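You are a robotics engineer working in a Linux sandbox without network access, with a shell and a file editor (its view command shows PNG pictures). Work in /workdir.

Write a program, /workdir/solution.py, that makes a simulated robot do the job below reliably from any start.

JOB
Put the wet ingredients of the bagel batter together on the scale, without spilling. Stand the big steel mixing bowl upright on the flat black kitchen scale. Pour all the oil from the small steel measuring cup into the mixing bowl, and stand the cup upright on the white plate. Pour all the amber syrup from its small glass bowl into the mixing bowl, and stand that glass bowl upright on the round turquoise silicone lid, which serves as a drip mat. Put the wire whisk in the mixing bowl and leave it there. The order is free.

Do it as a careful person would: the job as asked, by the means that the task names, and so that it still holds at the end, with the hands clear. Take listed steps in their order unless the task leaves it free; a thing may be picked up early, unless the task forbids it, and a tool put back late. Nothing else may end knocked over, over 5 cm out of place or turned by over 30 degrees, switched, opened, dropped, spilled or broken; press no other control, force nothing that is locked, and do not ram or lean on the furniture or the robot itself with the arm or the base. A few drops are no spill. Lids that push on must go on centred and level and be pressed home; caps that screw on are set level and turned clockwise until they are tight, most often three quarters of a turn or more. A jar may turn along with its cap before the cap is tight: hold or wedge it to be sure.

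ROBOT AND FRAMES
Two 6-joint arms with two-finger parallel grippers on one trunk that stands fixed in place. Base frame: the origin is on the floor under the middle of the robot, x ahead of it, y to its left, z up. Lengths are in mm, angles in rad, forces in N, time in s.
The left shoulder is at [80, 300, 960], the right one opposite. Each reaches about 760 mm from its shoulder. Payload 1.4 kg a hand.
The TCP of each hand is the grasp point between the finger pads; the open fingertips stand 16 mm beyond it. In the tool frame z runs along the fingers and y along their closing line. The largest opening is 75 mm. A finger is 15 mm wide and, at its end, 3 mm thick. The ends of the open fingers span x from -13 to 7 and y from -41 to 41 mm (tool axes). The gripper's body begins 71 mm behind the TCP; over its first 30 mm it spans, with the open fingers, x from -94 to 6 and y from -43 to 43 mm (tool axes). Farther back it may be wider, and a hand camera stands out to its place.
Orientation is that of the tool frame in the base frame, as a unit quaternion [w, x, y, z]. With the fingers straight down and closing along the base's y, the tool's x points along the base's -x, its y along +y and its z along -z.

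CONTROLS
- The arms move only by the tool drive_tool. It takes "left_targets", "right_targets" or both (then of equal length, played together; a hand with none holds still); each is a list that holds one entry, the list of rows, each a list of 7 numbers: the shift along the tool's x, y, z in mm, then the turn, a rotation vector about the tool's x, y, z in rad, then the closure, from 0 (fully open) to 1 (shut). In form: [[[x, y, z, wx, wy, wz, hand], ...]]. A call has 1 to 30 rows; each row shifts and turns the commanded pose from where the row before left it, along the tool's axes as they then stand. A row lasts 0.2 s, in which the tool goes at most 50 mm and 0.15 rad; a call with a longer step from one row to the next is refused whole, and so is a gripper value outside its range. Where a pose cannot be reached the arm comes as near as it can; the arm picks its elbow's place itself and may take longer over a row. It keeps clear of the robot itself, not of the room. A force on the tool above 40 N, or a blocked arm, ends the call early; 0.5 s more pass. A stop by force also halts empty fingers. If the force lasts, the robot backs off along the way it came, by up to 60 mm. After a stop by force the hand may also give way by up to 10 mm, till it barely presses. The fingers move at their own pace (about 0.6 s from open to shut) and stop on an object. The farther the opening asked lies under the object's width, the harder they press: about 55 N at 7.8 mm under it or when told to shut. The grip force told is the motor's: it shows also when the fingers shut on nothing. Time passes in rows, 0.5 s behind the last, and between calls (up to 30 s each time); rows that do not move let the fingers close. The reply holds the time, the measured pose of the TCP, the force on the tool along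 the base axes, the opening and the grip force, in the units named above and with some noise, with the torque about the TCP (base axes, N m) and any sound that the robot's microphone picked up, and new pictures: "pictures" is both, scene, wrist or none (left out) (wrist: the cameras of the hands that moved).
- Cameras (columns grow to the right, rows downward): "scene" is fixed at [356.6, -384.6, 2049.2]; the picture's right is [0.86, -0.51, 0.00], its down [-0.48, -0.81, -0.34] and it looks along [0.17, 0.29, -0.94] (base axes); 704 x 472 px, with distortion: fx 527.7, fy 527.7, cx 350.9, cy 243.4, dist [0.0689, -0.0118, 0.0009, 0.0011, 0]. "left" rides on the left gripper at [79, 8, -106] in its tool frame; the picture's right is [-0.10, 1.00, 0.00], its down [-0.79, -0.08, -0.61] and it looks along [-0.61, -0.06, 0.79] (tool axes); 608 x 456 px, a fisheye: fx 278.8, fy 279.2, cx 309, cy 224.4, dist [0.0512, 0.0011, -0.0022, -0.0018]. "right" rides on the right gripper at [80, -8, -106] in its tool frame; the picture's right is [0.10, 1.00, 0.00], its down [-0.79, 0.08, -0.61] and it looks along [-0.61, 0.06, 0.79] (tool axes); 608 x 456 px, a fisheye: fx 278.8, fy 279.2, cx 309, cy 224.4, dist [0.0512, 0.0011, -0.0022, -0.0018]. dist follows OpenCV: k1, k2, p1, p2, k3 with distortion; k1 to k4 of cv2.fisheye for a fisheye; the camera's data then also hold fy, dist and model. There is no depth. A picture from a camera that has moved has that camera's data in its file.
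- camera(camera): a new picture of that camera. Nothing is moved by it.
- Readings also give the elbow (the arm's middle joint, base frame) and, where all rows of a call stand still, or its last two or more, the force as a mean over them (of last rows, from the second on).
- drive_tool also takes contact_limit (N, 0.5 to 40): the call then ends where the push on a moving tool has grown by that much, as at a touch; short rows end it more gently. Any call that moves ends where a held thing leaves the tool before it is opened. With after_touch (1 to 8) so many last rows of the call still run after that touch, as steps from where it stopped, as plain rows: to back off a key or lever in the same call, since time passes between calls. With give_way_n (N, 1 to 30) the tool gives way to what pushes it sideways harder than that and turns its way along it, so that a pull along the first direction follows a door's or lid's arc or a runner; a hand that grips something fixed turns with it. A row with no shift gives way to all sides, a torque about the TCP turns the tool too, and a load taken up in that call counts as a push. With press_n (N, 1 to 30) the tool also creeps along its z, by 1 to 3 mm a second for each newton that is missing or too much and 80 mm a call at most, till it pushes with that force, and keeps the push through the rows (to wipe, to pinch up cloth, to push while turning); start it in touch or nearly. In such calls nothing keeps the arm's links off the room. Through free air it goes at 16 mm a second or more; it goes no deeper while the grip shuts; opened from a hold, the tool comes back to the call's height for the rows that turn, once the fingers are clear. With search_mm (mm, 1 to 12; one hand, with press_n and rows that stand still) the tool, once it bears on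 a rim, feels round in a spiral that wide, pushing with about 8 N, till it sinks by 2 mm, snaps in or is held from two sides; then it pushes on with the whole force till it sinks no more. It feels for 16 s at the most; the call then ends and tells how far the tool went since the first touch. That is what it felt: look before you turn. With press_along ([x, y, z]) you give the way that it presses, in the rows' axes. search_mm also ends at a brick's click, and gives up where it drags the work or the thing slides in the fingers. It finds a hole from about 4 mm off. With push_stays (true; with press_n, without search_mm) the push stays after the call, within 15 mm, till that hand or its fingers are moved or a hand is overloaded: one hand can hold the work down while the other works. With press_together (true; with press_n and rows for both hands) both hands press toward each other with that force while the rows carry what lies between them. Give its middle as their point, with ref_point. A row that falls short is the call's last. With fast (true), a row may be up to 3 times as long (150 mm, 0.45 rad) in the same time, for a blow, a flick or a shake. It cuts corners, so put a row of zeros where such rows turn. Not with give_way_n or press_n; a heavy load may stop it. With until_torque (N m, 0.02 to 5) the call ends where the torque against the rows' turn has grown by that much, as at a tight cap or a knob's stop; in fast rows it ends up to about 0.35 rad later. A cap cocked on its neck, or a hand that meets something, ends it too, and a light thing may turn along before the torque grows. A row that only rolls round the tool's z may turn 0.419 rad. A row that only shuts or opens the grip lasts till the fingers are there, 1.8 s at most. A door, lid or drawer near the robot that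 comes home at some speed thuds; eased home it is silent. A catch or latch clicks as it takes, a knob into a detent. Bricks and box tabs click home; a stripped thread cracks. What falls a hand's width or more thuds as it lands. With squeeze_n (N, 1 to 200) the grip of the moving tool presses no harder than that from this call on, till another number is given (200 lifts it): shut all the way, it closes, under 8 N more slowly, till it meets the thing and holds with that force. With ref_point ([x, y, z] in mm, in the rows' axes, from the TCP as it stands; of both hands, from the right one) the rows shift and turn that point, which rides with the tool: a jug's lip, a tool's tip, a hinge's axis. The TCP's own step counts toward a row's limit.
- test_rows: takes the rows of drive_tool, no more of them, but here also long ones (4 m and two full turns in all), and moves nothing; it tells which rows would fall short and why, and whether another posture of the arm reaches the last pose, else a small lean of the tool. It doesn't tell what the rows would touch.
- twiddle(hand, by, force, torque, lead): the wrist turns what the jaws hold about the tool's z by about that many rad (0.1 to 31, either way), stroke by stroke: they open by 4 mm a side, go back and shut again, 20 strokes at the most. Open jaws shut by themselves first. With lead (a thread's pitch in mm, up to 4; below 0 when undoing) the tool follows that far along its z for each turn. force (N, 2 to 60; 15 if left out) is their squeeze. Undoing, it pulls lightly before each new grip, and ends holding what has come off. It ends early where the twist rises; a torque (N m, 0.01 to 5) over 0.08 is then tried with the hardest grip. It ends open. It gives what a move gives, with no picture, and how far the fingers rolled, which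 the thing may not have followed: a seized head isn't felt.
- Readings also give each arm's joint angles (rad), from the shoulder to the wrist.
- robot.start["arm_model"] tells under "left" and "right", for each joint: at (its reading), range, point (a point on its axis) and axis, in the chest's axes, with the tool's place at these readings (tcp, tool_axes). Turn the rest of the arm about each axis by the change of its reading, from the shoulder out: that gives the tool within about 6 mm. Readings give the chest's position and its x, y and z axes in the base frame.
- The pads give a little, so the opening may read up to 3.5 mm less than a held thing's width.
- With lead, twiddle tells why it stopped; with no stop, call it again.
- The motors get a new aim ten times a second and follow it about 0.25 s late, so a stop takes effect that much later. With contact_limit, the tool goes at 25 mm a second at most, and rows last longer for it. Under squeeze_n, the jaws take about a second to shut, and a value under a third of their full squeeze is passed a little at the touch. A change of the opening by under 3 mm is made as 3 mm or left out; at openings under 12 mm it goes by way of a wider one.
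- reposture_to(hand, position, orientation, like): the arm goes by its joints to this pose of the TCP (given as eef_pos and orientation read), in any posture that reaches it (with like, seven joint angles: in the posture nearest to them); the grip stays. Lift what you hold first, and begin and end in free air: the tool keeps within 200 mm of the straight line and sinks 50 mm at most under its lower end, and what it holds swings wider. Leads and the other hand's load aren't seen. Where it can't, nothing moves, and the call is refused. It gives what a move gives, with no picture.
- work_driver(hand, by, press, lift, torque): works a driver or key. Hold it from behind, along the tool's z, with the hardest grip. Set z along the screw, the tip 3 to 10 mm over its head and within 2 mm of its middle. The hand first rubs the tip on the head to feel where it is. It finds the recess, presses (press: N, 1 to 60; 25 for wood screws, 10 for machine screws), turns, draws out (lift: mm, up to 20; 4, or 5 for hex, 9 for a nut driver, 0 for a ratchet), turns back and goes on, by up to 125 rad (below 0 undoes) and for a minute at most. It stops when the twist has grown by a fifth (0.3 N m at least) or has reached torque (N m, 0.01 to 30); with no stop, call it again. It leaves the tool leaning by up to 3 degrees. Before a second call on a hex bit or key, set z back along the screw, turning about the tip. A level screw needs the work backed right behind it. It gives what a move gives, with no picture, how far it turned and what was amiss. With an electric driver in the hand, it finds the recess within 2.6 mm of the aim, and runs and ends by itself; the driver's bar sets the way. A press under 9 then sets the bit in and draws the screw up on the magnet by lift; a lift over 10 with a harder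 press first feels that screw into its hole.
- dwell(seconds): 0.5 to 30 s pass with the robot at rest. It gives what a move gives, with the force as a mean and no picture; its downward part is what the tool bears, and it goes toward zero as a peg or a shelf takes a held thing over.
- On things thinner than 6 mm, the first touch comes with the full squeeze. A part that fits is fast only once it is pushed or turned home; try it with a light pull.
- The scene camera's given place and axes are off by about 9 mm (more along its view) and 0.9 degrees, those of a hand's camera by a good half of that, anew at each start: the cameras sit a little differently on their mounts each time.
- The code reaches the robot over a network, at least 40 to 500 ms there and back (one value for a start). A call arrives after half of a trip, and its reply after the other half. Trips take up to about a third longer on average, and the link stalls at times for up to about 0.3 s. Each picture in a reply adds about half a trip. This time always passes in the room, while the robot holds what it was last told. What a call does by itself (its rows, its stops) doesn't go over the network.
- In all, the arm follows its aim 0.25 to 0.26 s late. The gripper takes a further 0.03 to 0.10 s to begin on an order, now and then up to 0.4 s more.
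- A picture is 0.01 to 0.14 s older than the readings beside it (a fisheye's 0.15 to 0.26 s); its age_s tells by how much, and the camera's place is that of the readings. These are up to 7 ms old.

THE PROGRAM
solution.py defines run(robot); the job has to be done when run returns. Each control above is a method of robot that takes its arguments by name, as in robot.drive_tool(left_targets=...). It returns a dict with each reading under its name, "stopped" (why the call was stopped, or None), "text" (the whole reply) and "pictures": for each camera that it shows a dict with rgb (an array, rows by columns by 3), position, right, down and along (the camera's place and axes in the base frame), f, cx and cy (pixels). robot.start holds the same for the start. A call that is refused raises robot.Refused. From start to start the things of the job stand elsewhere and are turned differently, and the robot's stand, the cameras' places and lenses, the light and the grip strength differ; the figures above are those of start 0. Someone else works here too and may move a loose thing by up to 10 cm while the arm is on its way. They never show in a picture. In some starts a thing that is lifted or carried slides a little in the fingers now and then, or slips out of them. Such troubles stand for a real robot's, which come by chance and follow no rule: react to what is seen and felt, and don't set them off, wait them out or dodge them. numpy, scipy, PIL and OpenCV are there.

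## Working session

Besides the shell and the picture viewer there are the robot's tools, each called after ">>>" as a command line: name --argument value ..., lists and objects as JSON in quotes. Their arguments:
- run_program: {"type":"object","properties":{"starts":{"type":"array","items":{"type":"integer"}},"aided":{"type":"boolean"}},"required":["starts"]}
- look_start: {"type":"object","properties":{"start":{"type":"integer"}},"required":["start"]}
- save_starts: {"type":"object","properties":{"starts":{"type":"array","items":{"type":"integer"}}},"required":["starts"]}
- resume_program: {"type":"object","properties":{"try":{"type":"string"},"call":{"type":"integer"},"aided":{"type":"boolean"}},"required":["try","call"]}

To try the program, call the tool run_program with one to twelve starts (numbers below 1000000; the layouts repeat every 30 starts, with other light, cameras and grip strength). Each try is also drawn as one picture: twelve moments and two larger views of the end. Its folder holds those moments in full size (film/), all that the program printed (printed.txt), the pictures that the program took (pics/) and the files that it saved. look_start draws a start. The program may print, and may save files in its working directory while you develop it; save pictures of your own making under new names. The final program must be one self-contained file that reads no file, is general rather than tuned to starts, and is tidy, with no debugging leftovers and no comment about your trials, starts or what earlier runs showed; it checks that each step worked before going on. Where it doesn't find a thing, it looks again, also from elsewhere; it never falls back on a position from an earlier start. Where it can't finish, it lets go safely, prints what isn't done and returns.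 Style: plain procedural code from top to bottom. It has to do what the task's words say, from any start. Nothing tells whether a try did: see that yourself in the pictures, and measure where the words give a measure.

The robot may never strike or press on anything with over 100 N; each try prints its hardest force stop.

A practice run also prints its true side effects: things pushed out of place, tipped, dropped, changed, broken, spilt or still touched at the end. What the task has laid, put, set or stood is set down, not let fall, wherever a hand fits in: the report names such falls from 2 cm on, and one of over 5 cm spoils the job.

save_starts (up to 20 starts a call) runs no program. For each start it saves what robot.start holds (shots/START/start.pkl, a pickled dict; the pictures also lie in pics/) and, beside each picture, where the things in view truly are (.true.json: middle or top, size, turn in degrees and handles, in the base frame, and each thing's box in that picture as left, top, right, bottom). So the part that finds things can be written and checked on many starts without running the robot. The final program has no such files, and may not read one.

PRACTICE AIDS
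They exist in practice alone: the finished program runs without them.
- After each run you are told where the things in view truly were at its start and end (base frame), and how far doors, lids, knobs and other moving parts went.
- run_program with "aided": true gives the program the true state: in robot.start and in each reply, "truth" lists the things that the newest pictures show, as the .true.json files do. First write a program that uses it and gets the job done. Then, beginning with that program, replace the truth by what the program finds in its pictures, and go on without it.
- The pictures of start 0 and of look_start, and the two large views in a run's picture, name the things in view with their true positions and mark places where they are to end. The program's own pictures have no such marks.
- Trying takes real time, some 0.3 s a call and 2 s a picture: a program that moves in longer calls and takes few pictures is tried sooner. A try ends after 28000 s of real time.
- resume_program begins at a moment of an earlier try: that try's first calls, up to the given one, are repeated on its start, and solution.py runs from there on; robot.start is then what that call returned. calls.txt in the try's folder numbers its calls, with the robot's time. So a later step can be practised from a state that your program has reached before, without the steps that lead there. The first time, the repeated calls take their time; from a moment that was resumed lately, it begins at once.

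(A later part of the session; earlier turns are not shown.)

View /workdir/dev/m0.png

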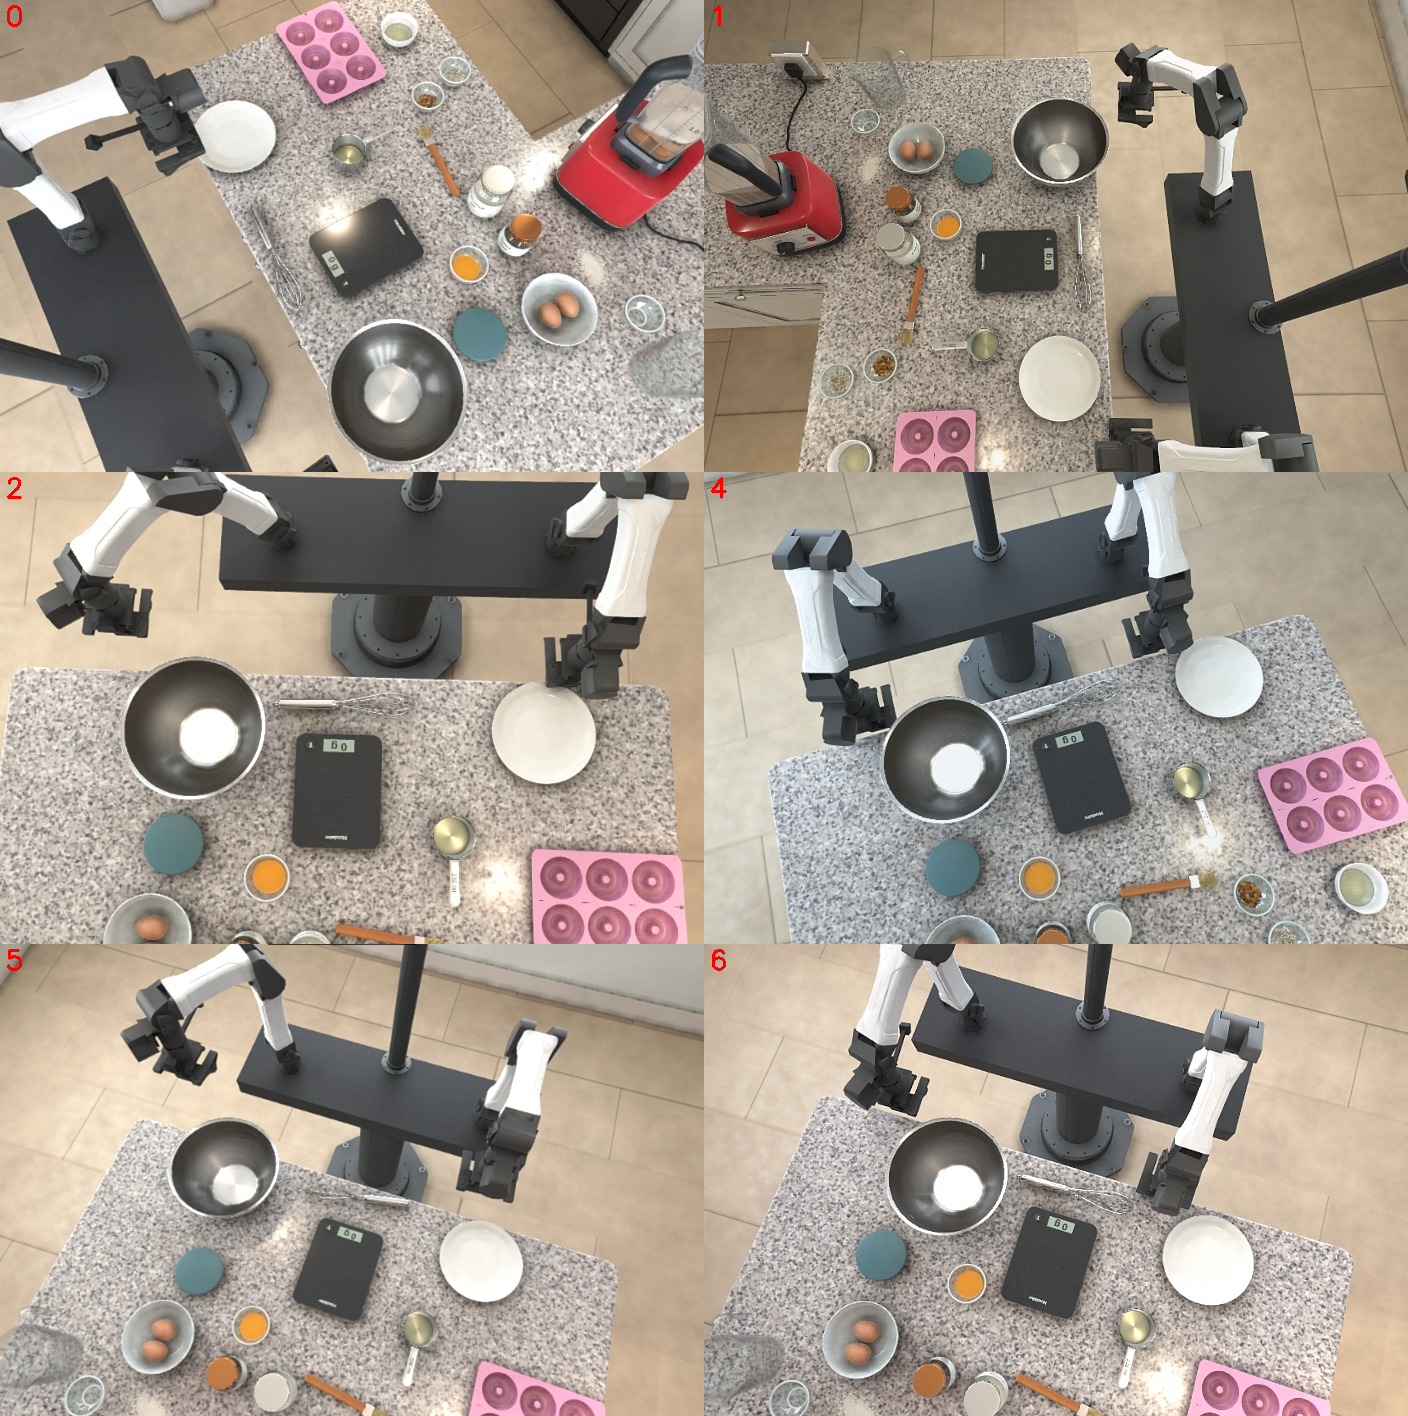

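View /workdir/dev/m1.png

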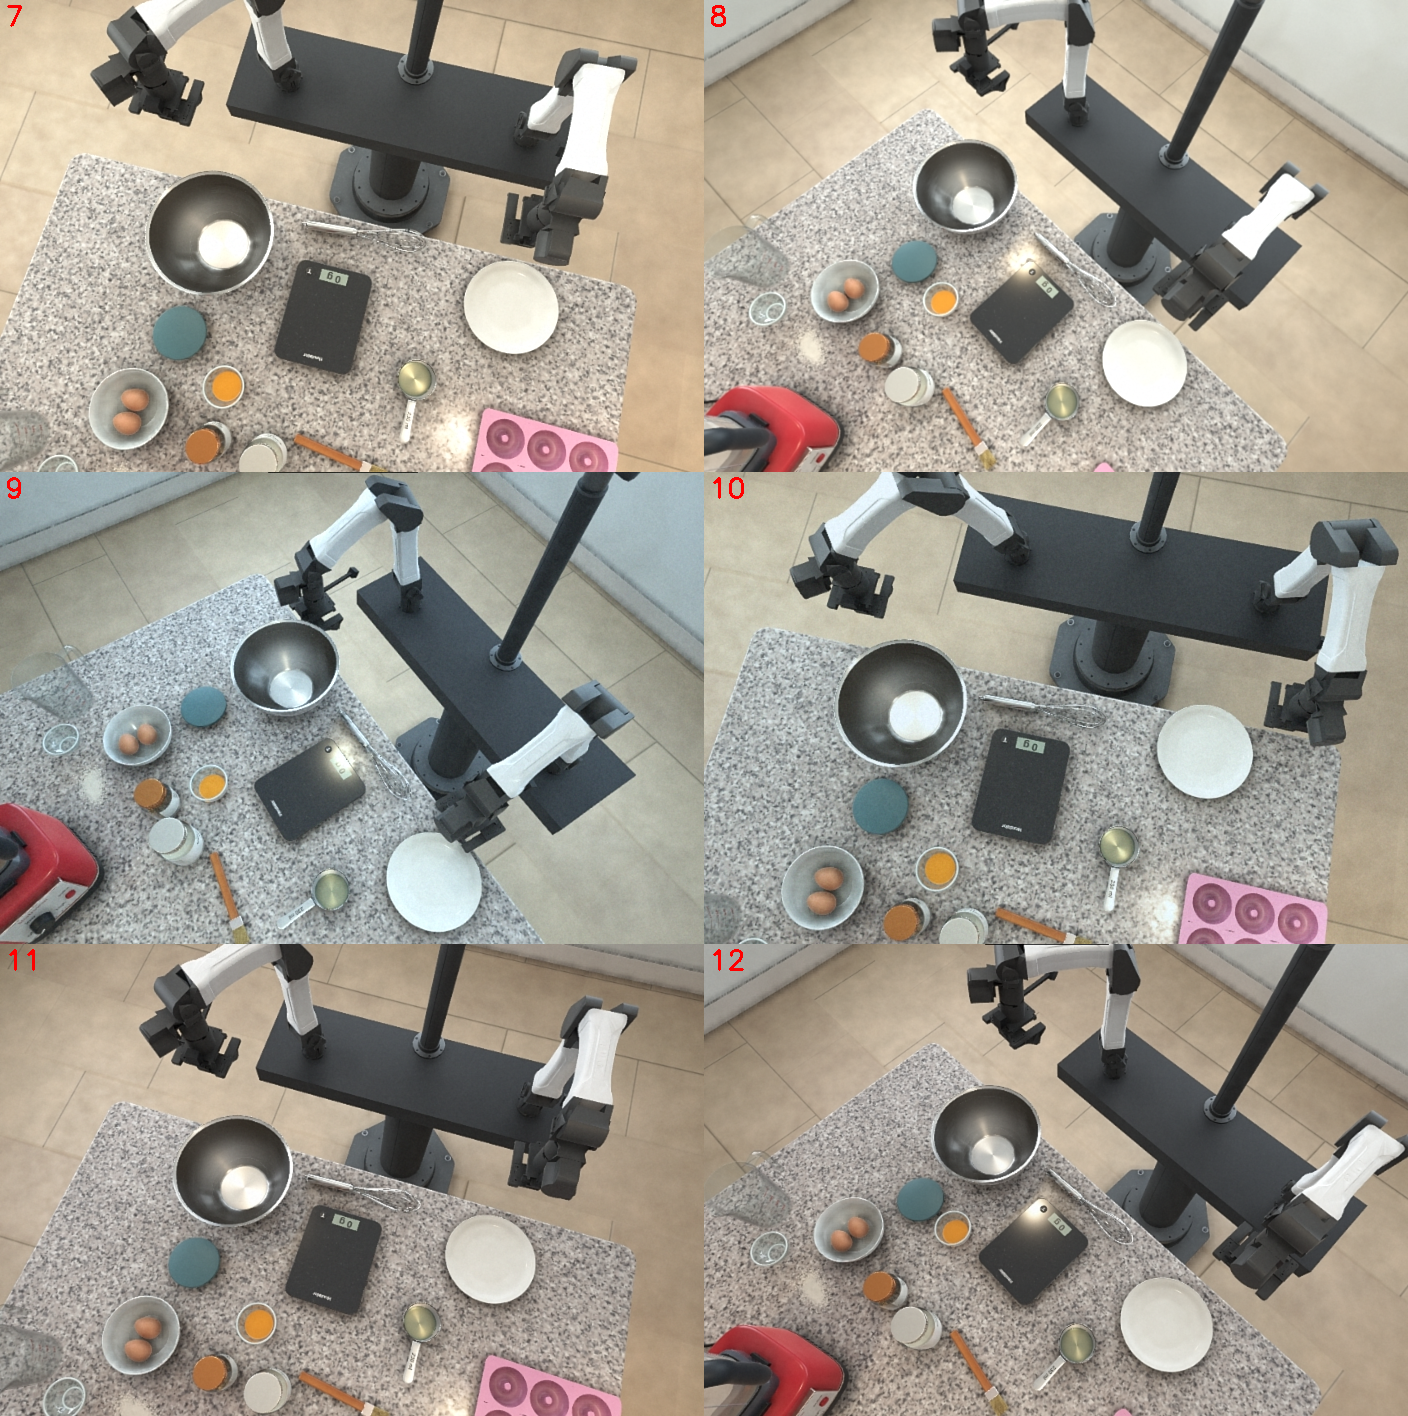

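View /workdir/dev/m3.png

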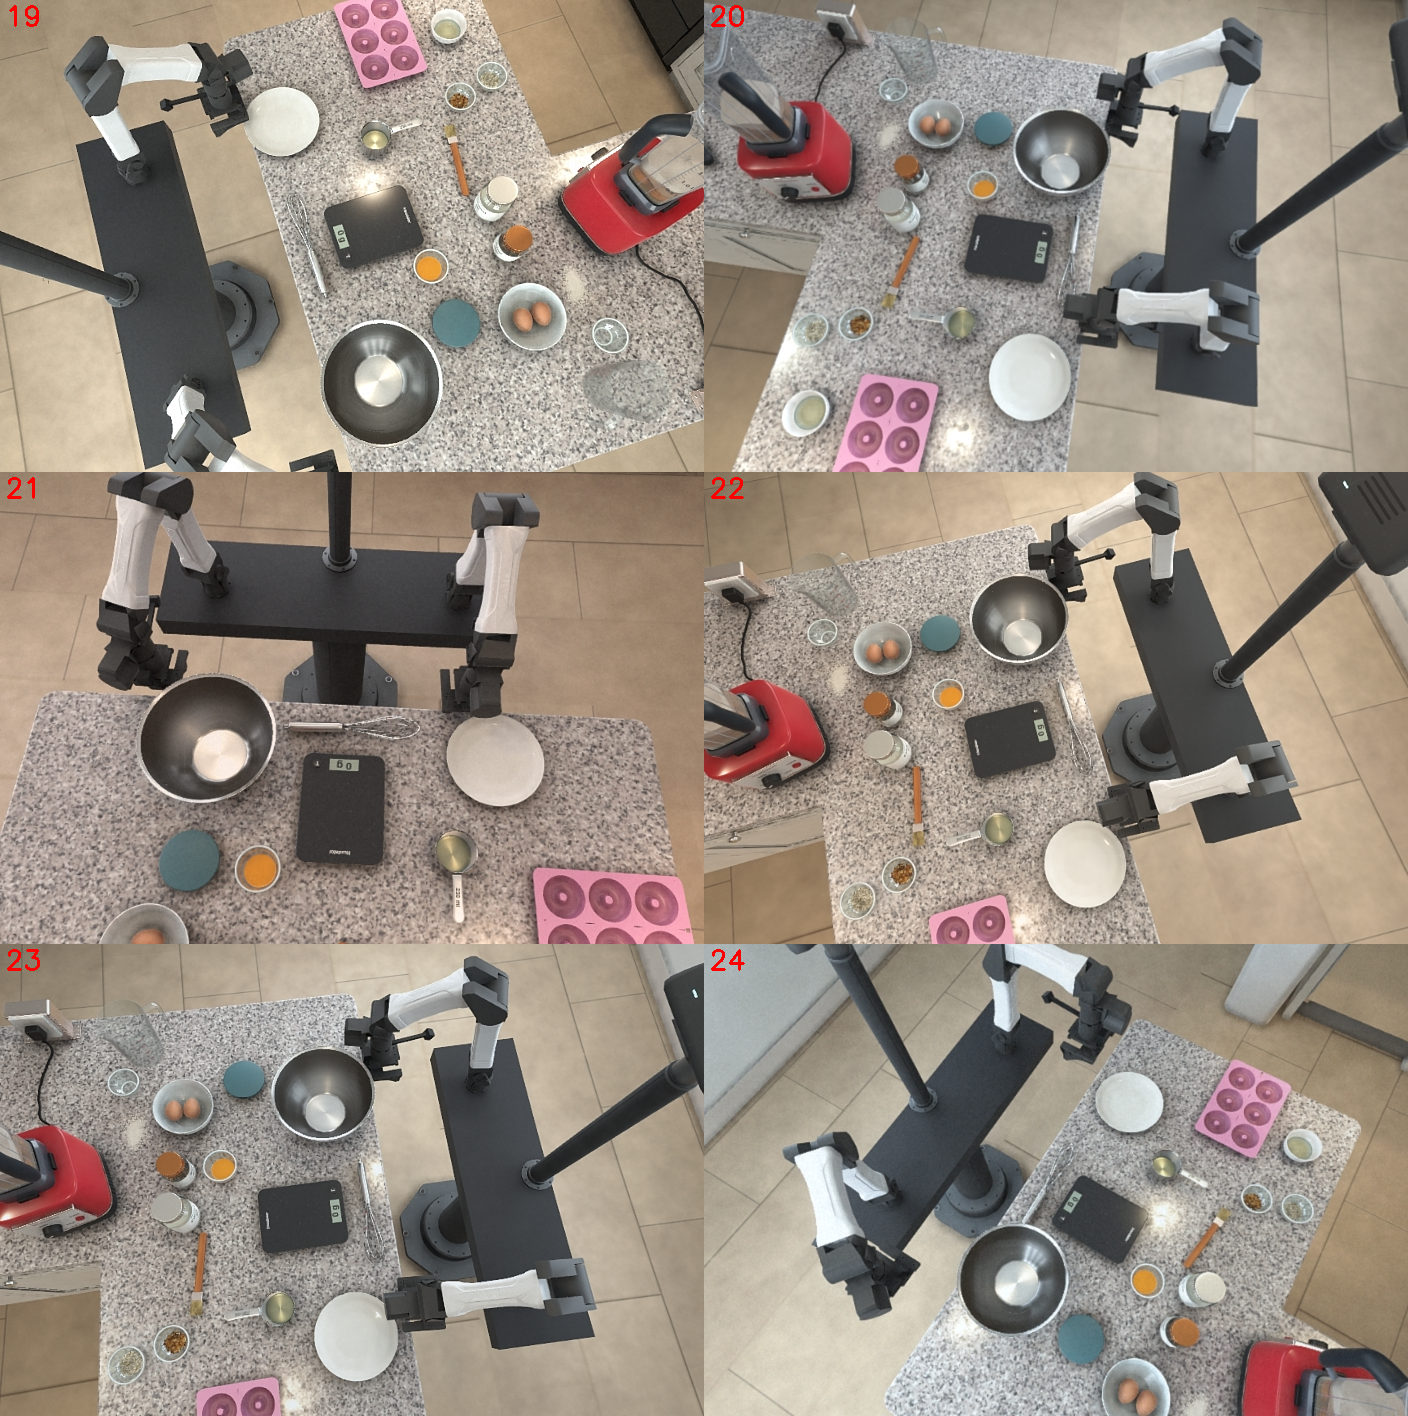

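```bash
cd /workdir; cat > dev/kin0.py <<'E'
import pickle,numpy as np,os
from scipy.spatial.transform import Rotation as Rot
np.set_printoptions(precision=2,suppress=True,linewidth=150)
def Rx(a): c,s=np.cos(a),np.sin(a); return np.array([[1,0,0],[0,c,-s],[0,s,c]])
def Ry(a): c,s=np.cos(a),np.sin(a); return np.array([[c,0,s],[0,1,0],[-s,0,c]])
def Rz(a): c,s=np.cos(a),np.sin(a); return np.array([[c,-s,0],[s,c,0],[0,0,1]])
for s in [0,1,2,10,13,19,20]:
    d=pickle.load(open(f'shots/{s}/start.pkl','rb'))
    for h in ['left','right']:
        m=d['arm_model'][h]; P=np.array(m['point']); A=np.array(m['axis']); q=np.array(m['at']); T=np.array(m['tool_axes']).T; tcp=np.array(m['tcp'])
        # W: closest point of axis 5 and 6
        t=np.linalg.lstsq(np.c_[A[5],-A[6]],P[6]-P[5],rcond=None)[0]; W=P[5]+t[0]*A[5]
        u=P[3]-P[1]; f=P[4]-P[3]; w=W-P[4]
        hd=np.cross(A[1],[0,0,1])
        ang=lambda v: np.arctan2(-v[2],v@hd)
        print(s,h,q,'len',np.round([np.linalg.norm(u),np.linalg.norm(f),np.linalg.norm(w)],1),'W->tcp',T.T@(tcp-W),'off',np.round([ang(u)-q[1],ang(f)-q[1]-q[3],ang(w)-q[1]-q[3]-q[4]],4), 'yaw',round(np.arctan2(hd[1],hd[0]),4), 'eef',np.array(d[h+'_eef_pos'])-tcp-[0,0,960])
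E
python3 dev/kin0.py; python3 - <<'E'
import pickle,cv2,json,numpy as np
ims=[]
for s in [2,7,10,21,9,20,8,15]:
    d=pickle.load(open(f'/workdir/shots/{s}/start.pkl','rb'))
    t=json.load(open(f'/workdir/shots/{s}/pics/000_scene.true.json'))['things']
    im=np.pad(d['pictures']['scene']['rgb'][:,:,::-1],((50,50),(50,50),(0,0)))
    row=[]
    for nm in ['glass syrup bowl','measuring cup']:
        b=[x for x in t if x['name']==nm][0]['box']; cx=(b[0]+b[2])//2+50; cy=(b[1]+b[3])//2+50
        row.append(cv2.resize(im[cy-40:cy+40,cx-40:cx+40],None,fx=4,fy=4,interpolation=cv2.INTER_CUBIC))
    ims.append(np.hstack(row))
cv2.imwrite('/workdir/dev/z.png',np.vstack([np.hstack(ims[i:i+2]) for i in range(0,8,2)]))
E
```

```text
0 left [ 0.01  0.08  0.    1.53  1.53  1.58 -0.  ] len [264.  252.2  74. ] W->tcp [ 44.05  -0.03 166.25] off [-1.57 -1.81 -1.57] yaw -0.005 eef [-0.1  0.   0.2]
0 right [-0.63  0.02  0.    1.58  1.53  1.58 -0.63] len [264.  252.3  73.9] W->tcp [ 44.05  -0.02 166.39] off [-1.57 -1.81 -1.57] yaw -0.6306 eef [0.1 0.1 0. ]
1 left [-0.    0.14  0.    2.07  0.94  1.57 -0.  ] len [264.  252.2  73.9] W->tcp [ 44.     0.04 166.29] off [-1.57 -1.81 -1.57] yaw 0.0049 eef [-0.2 -0.1  0.2]
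1 right [-0.99  0.43  0.    1.67  1.02  1.57 -0.99] len [264.  252.3  74. ] W->tcp [ 43.98  -0.01 166.28] off [-1.57 -1.81 -1.57] yaw -0.9876 eef [-0.1  0.1 -0.2]
2 left [-0.    0.14  0.    2.07  0.94  1.57 -0.01] len [264.  252.3  74. ] W->tcp [ 43.97   0.02 166.32] off [-1.57 -1.81 -1.57] yaw 0.0041 eef [ 0.1 -0.1  0. ]
2 right [-0.96  0.42  0.    1.68  1.03  1.57 -0.96] len [264.  252.2  74. ] W->tcp [ 43.98   0.05 166.34] off [-1.57 -1.81 -1.57] yaw -0.9593 eef [ 0.  -0.1  0. ]
10 left [-0.27  0.13  0.    2.08  0.94  1.58 -0.27] len [264.  252.3  74. ] W->tcp [ 43.95   0.01 166.31] off [-1.57 -1.81 -1.57] yaw 0.2704 eef [-0.2 -0.1 -0.1]
10 right [-0.96  0.42  0.    1.69  1.03  1.58 -0.96] len [264.  252.3  74. ] W->tcp [ 44.03  -0.09 166.32] off [-1.57 -1.81 -1.57] yaw -0.9611 eef [ 0.  -0.1 -0.1]
13 left [ 0.01  0.14  0.    2.07  0.93  1.58 -0.  ] len [263.9 252.3  74. ] W->tcp [ 44.06  -0.   166.35] off [-1.57 -1.81 -1.57] yaw -0.0052 eef [ 0.1 -0.1  0. ]
13 right [-0.27  0.13  0.    2.08  0.92  1.57 -0.28] len [264.  252.2  73.9] W->tcp [ 44.03  -0.   166.28] off [-1.57 -1.81 -1.57] yaw -0.27 eef [ 0.1 -0.2  0.2]
19 left [-0.27  0.13  0.    2.08  0.93  1.56 -0.28] len [264.  252.2  74.1] W->tcp [ 44.03  -0.02 166.27] off [-1.57 -1.81 -1.57] yaw 0.2695 eef [-0.1  0.   0.1]
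19 right [-0.88  0.44  0.    1.67  1.04  1.57 -0.88] len [264.  252.3  74. ] W->tcp [ 44.08  -0.1  166.35] off [-1.57 -1.81 -1.57] yaw -0.8807 eef [-0.1  0.1  0. ]
20 left [ 0.    0.14  0.    2.06  0.94  1.58 -0.01] len [264.  252.2  74.1] W->tcp [ 44.03  -0.04 166.26] off [-1.57 -1.81 -1.57] yaw -0.0046 eef [0.  0.1 0.1]
20 right [-0.    0.14  0.    2.07  0.93  1.58 -0.01] len [264.  252.3  74. ] W->tcp [ 44.03  -0.02 166.37] off [-1.57 -1.81 -1.57] yaw -0.004 eef [ 0.  -0.1 -0.1]
```

View /workdir/dev/z.png

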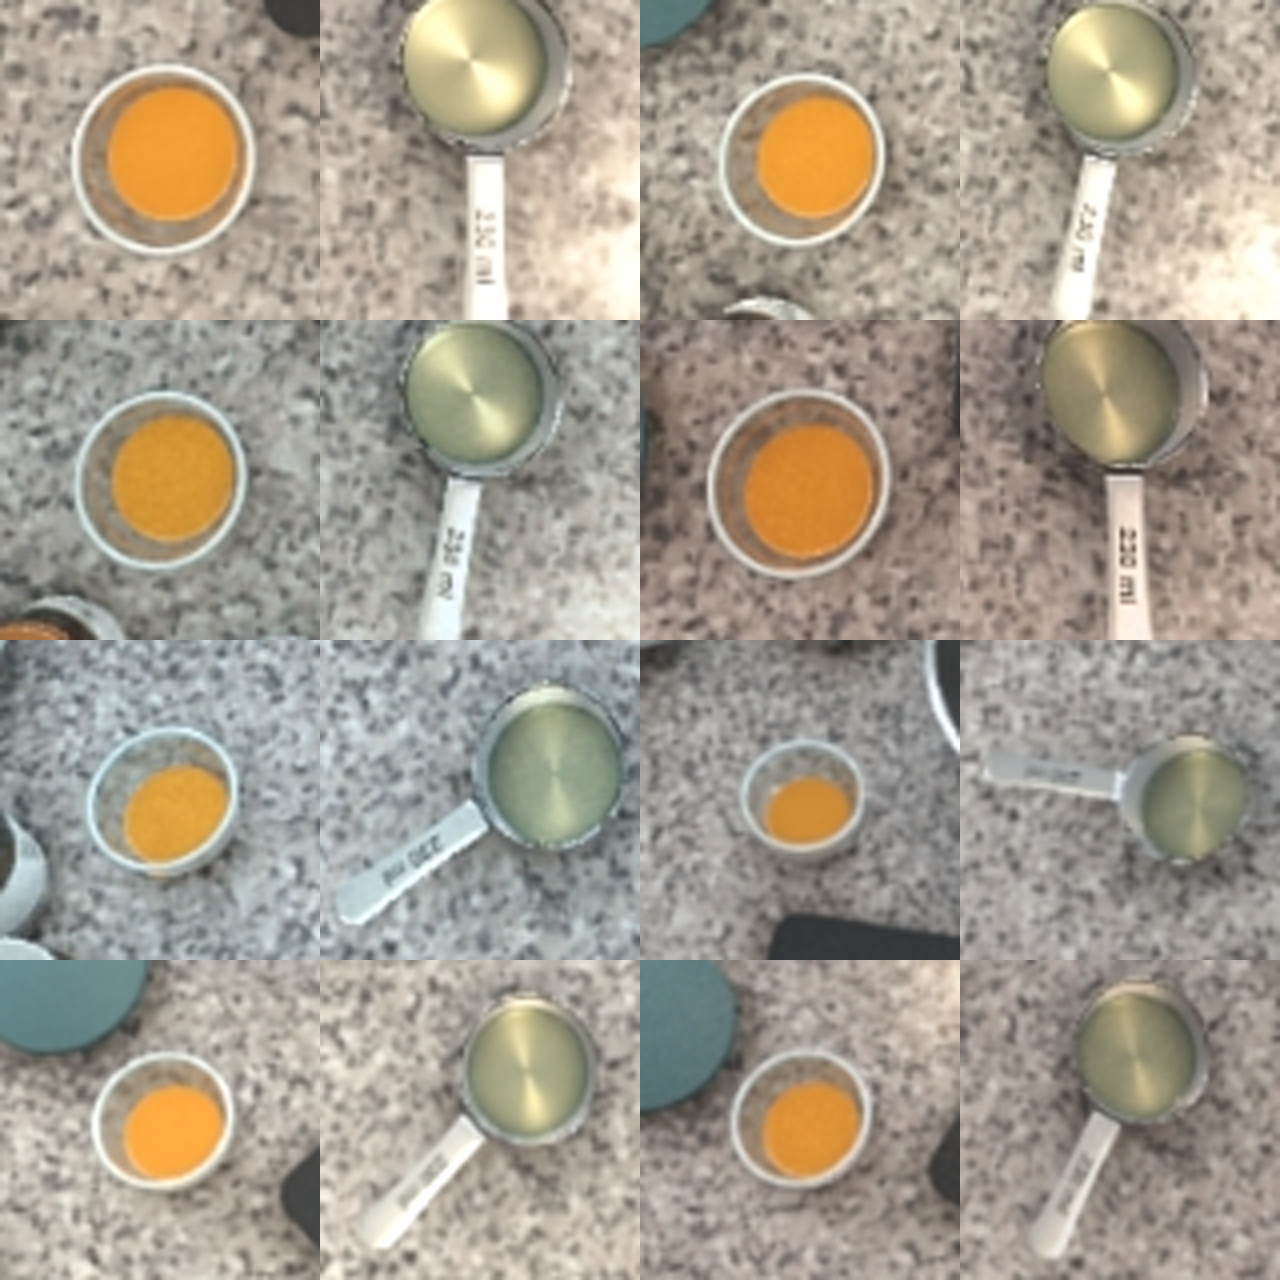

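```bash
cd /workdir; cat > dev/base.py <<'E'
import numpy as np, cv2
from scipy.spatial.transform import Rotation as Rot
np.set_printoptions(precision=2,suppress=True,linewidth=170)
D=np.pi/180
def Rx(a): c,s=np.cos(a),np.sin(a); return np.array([[1,0,0],[0,c,-s],[0,s,c]])
def Ry(a): c,s=np.cos(a),np.sin(a); return np.array([[c,0,s],[0,1,0],[-s,0,c]])
def Rz(a): c,s=np.cos(a),np.sin(a); return np.array([[c,-s,0],[s,c,0],[0,0,1]])
C0=np.array([[0,0,1],[0,1,0],[-1,0,0.]])
SG={'left':-1,'right':1}
L1,L2,L3,LZ,LX=264.,252.25,74.,166.3,44.
BEND=1.8110
LO=np.array([-2.583,-1.536,0.035,-1.536,0.035,-2.059]); HI=np.array([3.019,2.059,3.054,1.536,3.107,2.059])
def base(h): return np.array([60.,-300.*SG[h],960.])
def chain(h,q):
    s=SG[h]; H=Rz(s*q[0]); S=base(h)+H@[20,0,0]
    E=S+H@Ry(q[1]-np.pi/2)@[L1,0,0]
    J=E+H@Ry(q[1]+q[2]-BEND)@[L2,0,0]
    K=H@Ry(q[1]+q[2]+q[3]-np.pi/2)
    W=J+K@[L3,0,0]
    R=K@Rz(-s*(q[4]-np.pi/2))@Rx(s*q[5])@C0
    return S,E,J,W,W+R@[LX,0,LZ],R
def fk(h,q): return chain(h,q)[4:]
def ik(h,p,R):
    s=SG[h]; W=p-R@[LX,0,LZ]-base(h)
    psi=np.arctan2(W[1],W[0]); M=Rz(-psi)@R@C0.T
    yaw=np.arcsin(np.clip(M[1,0],-1,1)); a3=np.arctan2(-M[2,0],M[0,0]); roll=np.arctan2(-M[1,2],M[1,1])
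    r=np.hypot(W[0],W[1])-20-L3*np.cos(a3); z=W[2]+L3*np.sin(a3)
    d=np.hypot(r,z); c=np.clip((d*d-L1*L1-L2*L2)/(2*L1*L2),-1,1); e=np.arccos(c)
    a1=np.arctan2(-z,r)-np.arctan2(L2*np.sin(e),L1+L2*np.cos(e))
    q1=a1+np.pi/2; q2=a1+e+BEND-q1; q3=a3+np.pi/2-q1-q2
    return np.array([s*psi,q1,q2,q3,np.pi/2-s*yaw,s*roll]), L1+L2-d
def quatR(q): return Rot.from_quat([q[1],q[2],q[3],q[0]]).as_matrix()
def rv(R): return Rot.from_matrix(R).as_rotvec()
def ex(v): return Rot.from_rotvec(v).as_matrix()
def pose(r,h): return np.array(r[h+'_eef_pos']),quatR(r[h+'_orientation'])
def joints(r,h): q=r[h+'_joint angles']; return np.array([q[0],q[1],q[3],q[4],q[5],q[6]])
def ori(head,pitch,roll=0.): return Rz(head)@Ry(pitch)@Rx(roll)@C0
def project(c,P):
    P=np.asarray(P,float); X=(P-c['position'])@np.array([c['right'],c['down'],c['along']]).T
    k=c['dist']
    if c['model']=='fisheye':
        r=np.hypot(X[...,0],X[...,1])+1e-9; t=np.arctan2(r,X[...,2]); t2=t*t
        g=t*(1+t2*(k[0]+t2*(k[1]+t2*(k[2]+t2*k[3]))))/r; x,y=X[...,0]*g,X[...,1]*g
    else:
        a,b=X[...,0]/X[...,2],X[...,1]/X[...,2]; r2=a*a+b*b; g=1+r2*(k[0]+r2*(k[1]+r2*k[4]))
        x=a*g+2*k[2]*a*b+k[3]*(r2+2*a*a); y=b*g+k[2]*(r2+2*b*b)+2*k[3]*a*b
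    return np.stack([c['cx']+c['f']*x,c['cy']+c['fy']*y],-1)
def rays(c,uv):
    uv=np.asarray(uv,float).reshape(-1,2); k=np.array(c['dist'],float)
    x=(uv[:,0]-c['cx'])/c['f']; y=(uv[:,1]-c['cy'])/c['fy']
    if c['model']=='fisheye':
        r=np.hypot(x,y)+1e-9; t=r.copy()
        for _ in range(12):
            t2=t*t; t=r/(1+t2*(k[0]+t2*(k[1]+t2*(k[2]+t2*k[3]))))
        X=np.c_[x/r*np.sin(t),y/r*np.sin(t),np.cos(t)]
    else:
        u=cv2.undistortPoints(np.c_[x,y][:,None],np.eye(3),k)[:,0]; X=np.c_[u,np.ones(len(u))]; X/=np.linalg.norm(X,axis=1)[:,None]
    return X@np.array([c['right'],c['down'],c['along']])
def onplane(c,uv,z):
    d=rays(c,uv); return c['position']+d*((z-c['position'][2])/d[:,2:3])
class Arm:
    def __init__(s,robot,h):
        s.r=robot; s.h=h; s.p,s.R=pose(robot.start,h); s.g=0.; s.last=robot.start
    def play(s,poses,g=None,**kw):
        rows=[]; p,R=s.p,s.R
        if g is not None: s.g=g
        for P,Q in poses:
            rows.append([*map(float,R.T@(P-p)),*map(float,rv(R.T@Q)),s.g]); p,R=P,Q
        pics=kw.pop('pictures',None)
        for i in range(0,len(rows),30):
            k=dict(kw)
            if pics and i+30>=len(rows): k['pictures']=pics
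            r=s.r.drive_tool(**{s.h+'_targets':[rows[i:i+30]]},**k)
            if r['stopped']: print('STOP',r['stopped']); break
        s.p,s.R=p,R; s.last=r
        return r
    def line(s,p,R=None,v=30,w=0.1,hold=0,**kw):
        R=s.R if R is None else R; p=np.array(p,float); a=rv(s.R.T@R)
        n=int(max(1,np.ceil(np.linalg.norm(p-s.p)/v),np.ceil(np.linalg.norm(a)/w)))
        return s.play([(s.p+(p-s.p)*t,s.R@ex(a*t)) for t in np.arange(1,n+1)/n]+[(p,R)]*hold,**kw)
    def jmove(s,p,R,v=35,w=0.12,hold=0,**kw):
        q0=ik(s.h,s.p,s.R)[0]; q1,m=ik(s.h,np.array(p,float),R)
        if m<0 or (q1<LO).any() or (q1>HI).any(): print('UNREACH',p,q1,m)
        T=np.linspace(0,1,41); P=[fk(s.h,q0+(q1-q0)*t) for t in T]
        c=np.r_[0,np.cumsum([max(np.linalg.norm(b[0]-a[0])/v,np.linalg.norm(rv(a[1].T@b[1]))/w) for a,b in zip(P,P[1:])])]
        n=int(np.ceil(c[-1]+1e-6)); ts=np.interp(np.arange(1,n+1)/n*c[-1],c,T)
        P=[fk(s.h,q0+(q1-q0)*t) for t in ts]
        return s.play(P+[P[-1]]*hold,**kw)
    def rep(s,tag=''):
        p,R=pose(s.last,s.h)
        print(tag,s.h,'t',s.last['time'],'cmd',s.p,'err',p-s.p,'rot',rv(R@s.R.T)/D,'dq',(joints(s.last,s.h)-ik(s.h,s.p,s.R)[0])/D,'F',s.last[s.h+'_wrist_force'],'w',s.last[s.h+'_grip_width'])
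def truth(r,nm):
    return [t for t in r['truth'] if t['name']==nm][0]
E
cat > dev/t1.py <<'E'
import pickle,sys
sys.path.insert(0,'/workdir/dev')
from base import *
for s in [0,1,10]:
    d=pickle.load(open(f'/workdir/shots/{s}/start.pkl','rb'))
    for h in SG:
        q=joints(d,h); p,R=fk(h,q); P,Q=pose(d,h); print(p-P,rv(R@Q.T)/D,ik(h,P,Q)[0]-q)
E
python3 dev/t1.py
cat > dev/e1.py <<'E'
import pickle
def run(robot):
    print(robot.start.keys()); print(robot.start['truth'])
    L=Arm(robot,'left'); A=Arm(robot,'right')
    log=[]
    def shot(a,tag):
        r=robot.camera(camera=a.h); log.append((tag,dict(a.last),r))
    A.line(A.p+[0,0,120]); A.rep('up')
    for i in range(3): A.line(A.p,hold=2); A.rep('hold')
    S=np.array(truth(robot.start,'glass syrup bowl')['centre']); print(S)
    hd=np.arctan2(S[1]+300,S[0]-60); u=np.array([np.cos(hd),np.sin(hd),0])
    A.jmove(S-u*150+[0,0,220],ori(hd,50*D),hold=2); A.rep('a'); shot(A,'a')
    A.jmove(S-u*60+[0,0,130],ori(hd,35*D),hold=2); A.rep('b'); shot(A,'b')
    robot.camera(camera='scene')
    A.jmove(S-u*40+[0,0,70],ori(hd,30*D),hold=2); A.rep('c'); shot(A,'c')
    A.jmove(S-u*60+[0,0,40],ori(hd,28*D),hold=2); A.rep('d'); shot(A,'d')
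    L.line(L.p+[0,0,120]); L.rep('up')
    L.jmove([560,150,1080],ori(-70*D,10*D),hold=2); L.rep('side'); shot(L,'side')
    C=np.array(truth(robot.start,'measuring cup')['centre'])-[43.5,0,0]
    hd=np.arctan2(C[1]-300,C[0]-60); u=np.array([np.cos(hd),np.sin(hd),0])
    L.jmove(C-u*60+[0,0,130],ori(hd,45*D),hold=2); L.rep('a'); shot(L,'a')
    L.jmove(C-u*60+[0,0,50],ori(hd,28*D),hold=2); L.rep('b'); shot(L,'b')
    L.jmove(C-u*70+[0,0,35],ori(hd,28*D),hold=2); L.rep('c'); shot(L,'c')
    robot.camera(camera='scene')
    print(L.last['text'])
    pickle.dump(log,open('log.pkl','wb'))
E
cat dev/base.py dev/e1.py > solution.py
```

```text
[ 0.04 -0.06 -0.45] [ 0.07  0.08 -0.  ] [-0. -0. -0.  0. -0. -0.]
[ 0.1  -0.03  0.14] [-0.1  -0.06  0.17] [-0.  0. -0.  0. -0.  0.]
[ 0.54  0.09 -0.1 ] [ 0.01 -0.15 -0.  ] [ 0.  0. -0.  0. -0.  0.]
[-0.32  0.11  0.13] [0.05 0.06 0.  ] [ 0. -0.  0. -0. -0.  0.]
[0.36 0.46 0.07] [ 0.11 -0.09  0.  ] [ 0.  0.  0.  0. -0.  0.]
[-0.29  0.19 -0.05] [ 0.03 -0.   -0.  ] [ 0.  0. -0.  0.  0.  0.]
```

>>> run_program --starts '[2]' --aided true

```text
start 2: the program ran to its end; ended at 26 s after 23 calls; force stops 0; side effects: mixing bowl is still touched; picture: runs/003_start2/film.png
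truly, at the start (base frame, mm): steel mixing bowl middle [510.0, -420.0, 972.0], turned -90.0 degrees; kitchen scale pan top [628.0, -160.0, 928.0], turned -90.0 degrees; measuring cup middle [732.0, 60.0, 936.0], turned 0.0 degrees; side plate middle [485.0, 237.0, 920.0], turned 40.0 degrees; glass syrup bowl middle [775.0, -283.0, 935.0], turned -1.0 degrees; silicone cup lid middle [720.0, -468.0, 920.0], turned -180.0 degrees; whisk middle [440.0, -150.0, 937.0], turned 90.0 degrees; baking unit top drawer middle [609.0, 150.0, 723.0], slid to 0.0 (shut 0.0, open 380.0); bowl cupboard drawer middle [609.0, -475.0, 734.0], slid to 0.0 (shut 0.0, open 380.0)
truly, at the end (base frame, mm): steel mixing bowl middle [657.0, -307.0, 981.0], turned -159.0 degrees; kitchen scale pan top [628.0, -160.0, 928.0], turned -90.0 degrees; measuring cup middle [732.0, 60.0, 936.0], turned 0.0 degrees; side plate middle [485.0, 237.0, 920.0], turned 40.0 degrees; glass syrup bowl middle [820.0, -291.0, 935.0], turned 38.0 degrees; silicone cup lid middle [720.0, -468.0, 920.0], turned -180.0 degrees; whisk middle [440.0, -150.0, 937.0], turned 90.0 degrees; lid middle [910.0, -315.0, 1004.0], turned -90.0 degrees; seed mix jar middle [910.0, -315.0, 959.0], turned -90.0 degrees; kitchen scale middle [610.0, -160.0, 919.0], turned -90.0 degrees; coconut oil jar middle [910.0, -200.0, 971.0], turned -90.0 degrees; lid middle [910.0, -200.0, 1029.0], turned -90.0 degrees; kitchen scale tare button middle [524.0, -215.0, 929.0], slid to -0.0 (shut 0.0, open 2.0); egg middle [870.0, -492.0, 936.0], turned 167.0 degrees; egg bowl middle [885.0, -490.0, 935.0], turned -90.0 degrees; egg middle [917.0, -492.0, 936.0], turned 167.0 degrees
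truly, parts that move: baking unit top drawer slides from 0 (shut) to 380 (open) mm: 0 at the start, 0 to 0 on the way, 0 at the end; bowl cupboard drawer slides from 0 (shut) to 380 (open) mm: 0 at the start, 0 to 0 on the way, 0 at the end; kitchen scale tare button slides from 0 (shut) to 2 (open) mm: -0 at the start, -0 to -0 on the way, -0 at the end
72.05202106939146
a right t 8.9 cmd [ 573.07 -287.8  1105.11] err [-0.17 -0.4   6.39] rot [-0.46 -1.12 -0.07] dq [ 0.01 -1.89  2.45 -1.74  0.41 -0.17] F [-2.5, -0.5, -0.5] w 74.9
UNREACH [ 715.02 -284.43 1065.  ] [ 0.02  1.03  0.24  0.91  1.57 -0.  ] -24.760693578724613
b right t 10.7 cmd [ 693.81 -284.93 1052.24] err [-1.71 -0.47  1.26] rot [-0.02  0.23 -0.08] dq [-0.04 -0.64  0.96  0.05  0.01 -0.11] F [-2.2, -0.2, 0.5] w 74.9
c right t 12.3 cmd [ 735.01 -283.95 1005.  ] err [ -1.71  -0.85 -17.7 ] rot [-0.11  3.18 -0.08] dq [ -0.04  12.74 -23.73  14.29   0.01  -0.  ] F [23.8, 0.2, 13.9] w 74.9
d right t 13.8 cmd [ 715.02 -284.43  975.  ] err [18.28  0.63 10.5 ] rot [-0.16  5.38 -0.08] dq [  0.01  25.   -54.47  34.88   0.01   0.  ] F [25.0, 0.7, 13.7] w 74.9
up left t 15.2 cmd [ 305.5  300.8 1004.6] err [-0.9  0.1 -3.3] rot [ 0.    0.57 -0.  ] dq [ 0.03  0.24  0.48 -0.23  0.01  0.03] F [-1.0, 0.5, -1.9] w 74.9
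side left t 19.4 cmd [ 560.  150. 1080.] err [-1.6  1.7  2. ] rot [0.07 0.13 0.55] dq [-0.13 -0.61  0.47 -0.02  0.33  0.31] F [-3.1, -0.6, 0.3] w 74.9
UNREACH [ 632.45   81.4  1066.  ] [ 0.36  0.98  0.24  1.14  1.57 -0.  ] -31.78922669347139
a left t 22.7 cmd [ 607.85   90.8  1048.19] err [0.95 0.2  5.71] rot [-0.32 -0.92 -0.12] dq [-0.1  -2.24  3.66 -2.4  -0.22 -0.17] F [-4.4, 1.7, -0.7] w 74.9
b left t 24.3 cmd [632.45  81.4  986.  ] err [ -2.35   1.   -14.6 ] rot [0.47 1.59 0.02] dq [ 0.01  0.79  0.74  0.1  -0.1   0.11] F [-3.3, 1.7, -2.9] w 74.9
c left t 25.6 cmd [623.11  84.97 971.  ] err [ 0.59 -0.07 -5.3 ] rot [0.15 0.76 0.08] dq [ 0.01  0.84 -0.67  0.72 -0.1   0.11] F [6.1, -2.3, 0.5] w 74.9
time: 25.6
left_eef_pos: [623.7, 84.9, 965.7]
left_orientation: [0.501, 0.155, 0.847, -0.093]
left_wrist_force: [6.1, -2.3, 0.5]
left_mean force: [7.7, -2.86, 0.71]
left_ft_torque: [0.02, 0.08, -0.02]
left_grip_width: 74.9
left_gripper_force: 0.0
left_joint angles: [0.365, 0.599, 0.0, 1.445, 0.031, 1.569, 0.002]
left_elbow: [217.9, 240.0, 1178.1]
right_eef_pos: [733.1, -284.1, 985.0]
right_orientation: [0.473, -0.01, 0.881, 0.005]
right_wrist_force: [24.1, 0.1, 14.1]
right_mean force: [25.0, 0.56, 14.27]
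right_ft_torque: [0.06, 0.12, 0.02]
right_grip_width: 74.9
right_gripper_force: 0.1
right_joint angles: [0.024, 1.251, 0.0, 0.105, 0.799, 1.571, 0.0]
right_elbow: [331.0, -294.2, 1042.9]
left joints allow a turn about the tool's z of: [2.094, -2.094]
chest position: [-0.1, 0.1, 960.0]
chest axes: [[1.0, 0.0, 0.0001], [0.0, 1.0, 0.0], [-0.0001, 0.0, 1.0]]
```

View /workdir/runs/003_start2/film.png

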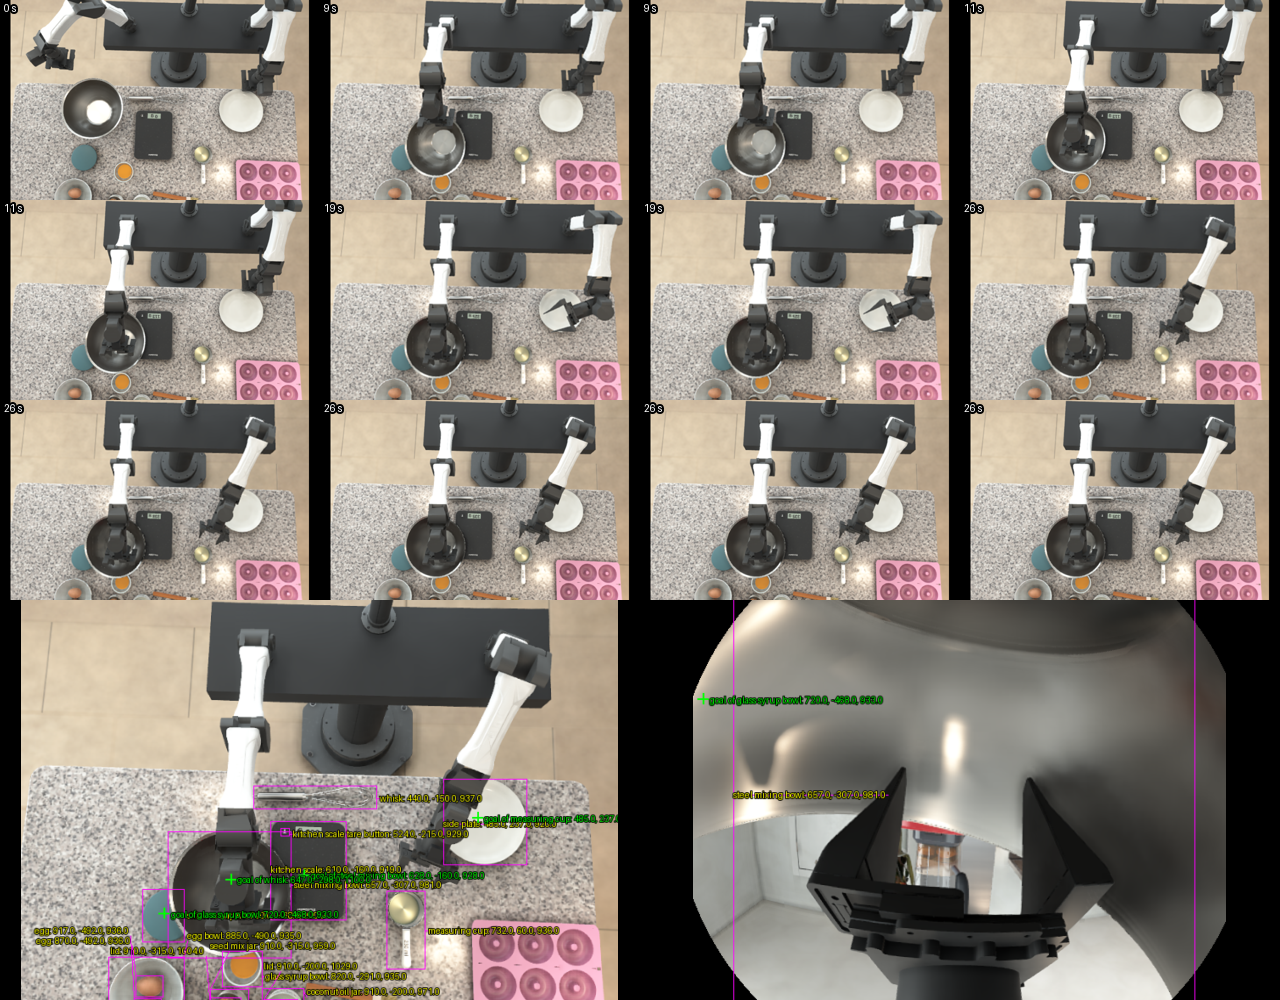

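```bash
cd /workdir/runs/003_start2; ls . pics film; cat calls.txt | cut -c1-200 | head -30; cat printed.txt | cut -c1-250 | head -12
```

```text
.:
calls.txt
film
film.png
log.pkl
pics
printed.txt
solution.py

film:
00_0s.png
01_9s.png
02_9s.png
03_11s.png
04_11s.png
05_19s.png
06_19s.png
07_26s.png
08_26s.png
09_26s.png
10_26s.png
11_26s.png

pics:
000_left.json
000_left.png
000_right.json
000_right.png
000_scene.json
000_scene.png
007_right.json
007_right.png
009_right.json
009_right.png
010_scene.json
010_scene.png
012_right.json
012_right.png
014_right.json
014_right.png
018_left.json
018_left.png
020_left.json
020_left.png
022_left.json
022_left.png
025_left.json
025_left.png
026_scene.json
026_scene.png
1 1.4 s drive_tool
2 2.6 s drive_tool
3 3.8 s drive_tool
4 4.9 s drive_tool
5 8.9 s drive_tool
6 8.9 s camera
7 10.7 s drive_tool
8 10.8 s camera
9 10.9 s camera
10 12.3 s drive_tool
11 12.4 s camera
12 13.8 s drive_tool
13 13.8 s camera
14 15.2 s drive_tool
15 19.4 s drive_tool
16 19.5 s camera
17 22.7 s drive_tool
18 22.7 s camera
19 24.3 s drive_tool
20 24.4 s camera
21 25.6 s drive_tool
22 25.6 s camera
23 25.7 s camera
dict_keys(['stopped', 'text', 'time', 'left_eef_pos', 'left_orientation', 'left_wrist_force', 'left_ft_torque', 'left_grip_width', 'left_gripper_force', 'left_joint angles', 'left_elbow', 'right_eef_pos', 'right_orientation', 'right_wrist_force', 'ri
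[{'name': 'steel mixing bowl', 'centre': [510.0, -420.0, 972.0], 'size': [260.0, 256.0, 125.0], 'yaw': -90.0, 'tilt': 0, 'foot_top_z': [910.0, 1035.0]}, {'name': 'kitchen scale pan', 'top': [628.0, -160.0, 928.0], 'size': [146.0, 140.0], 'yaw': -90.0
up right t 1.4 cmd [ 230.8 -605.  1009.6] err [ 0.6  1.3 -1.7] rot [ 0.12 -0.   -0.11] dq [ 0.19 -0.25  0.68 -0.46  0.01  0.24] F [-0.6, 3.1, -3.1] w 74.9
hold right t 2.6 cmd [ 230.8 -605.  1009.6] err [ 0.6  1.2 -1.6] rot [ 0.   -0.   -0.11] dq [ 0.19 -0.25  0.68 -0.46  0.01  0.24] F [-0.3, 1.5, -1.6] w 74.9
hold right t 3.8 cmd [ 230.8 -605.  1009.6] err [ 0.6  1.2 -1.6] rot [ 0.   -0.   -0.11] dq [ 0.19 -0.25  0.68 -0.46  0.01  0.24] F [-0.2, 2.4, -2.0] w 74.9
hold right t 4.9 cmd [ 230.8 -605.  1009.6] err [ 0.5  1.1 -1.5] rot [ 0.   -0.   -0.11] dq [ 0.19 -0.25  0.68 -0.46  0.01  0.24] F [-1.3, 2.9, -2.5] w 74.9
[ 775. -283.  935.]
UNREACH [ 625.04 -286.57 1155.  ] [0.02 0.81 0.24 1.4  1.57 0.  ] -72.05202106939146
a right t 8.9 cmd [ 573.07 -287.8  1105.11] err [-0.17 -0.4   6.39] rot [-0.46 -1.12 -0.07] dq [ 0.01 -1.89  2.45 -1.74  0.41 -0.17] F [-2.5, -0.5, -0.5] w 74.9
UNREACH [ 715.02 -284.43 1065.  ] [ 0.02  1.03  0.24  0.91  1.57 -0.  ] -24.760693578724613
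b right t 10.7 cmd [ 693.81 -284.93 1052.24] err [-1.71 -0.47  1.26] rot [-0.02  0.23 -0.08] dq [-0.04 -0.64  0.96  0.05  0.01 -0.11] F [-2.2, -0.2, 0.5] w 74.9
c right t 12.3 cmd [ 735.01 -283.95 1005.  ] err [ -1.71  -0.85 -17.7 ] rot [-0.11  3.18 -0.08] dq [ -0.04  12.74 -23.73  14.29   0.01  -0.  ] F [23.8, 0.2, 13.9] w 74.9
```

```bash
cd /workdir; cat > dev/mont.py <<'E'
import sys,cv2,numpy as np
out=sys.argv[1]; n=int(sys.argv[2]); fs=sys.argv[3:]
ims=[]
for f in fs:
    im=cv2.imread(f); im=cv2.resize(im,(608,int(456) if im.shape[1]==608 else 408),interpolation=cv2.INTER_AREA); im=np.pad(im,((0,456-im.shape[0]),(0,0),(0,0)))
    cv2.putText(im,f.split('/')[-1][:-4],(5,20),0,0.6,(0,0,255),2); ims.append(im)
while len(ims)%n: ims.append(np.zeros_like(ims[0]))
cv2.imwrite(out,np.vstack([np.hstack(ims[i:i+n]) for i in range(0,len(ims),n)]))
E
P=runs/003_start2/pics; python3 dev/mont.py dev/z.png 2 $P/018_left.png $P/020_left.png $P/022_left.png $P/025_left.png
```

```text
(no output)
```

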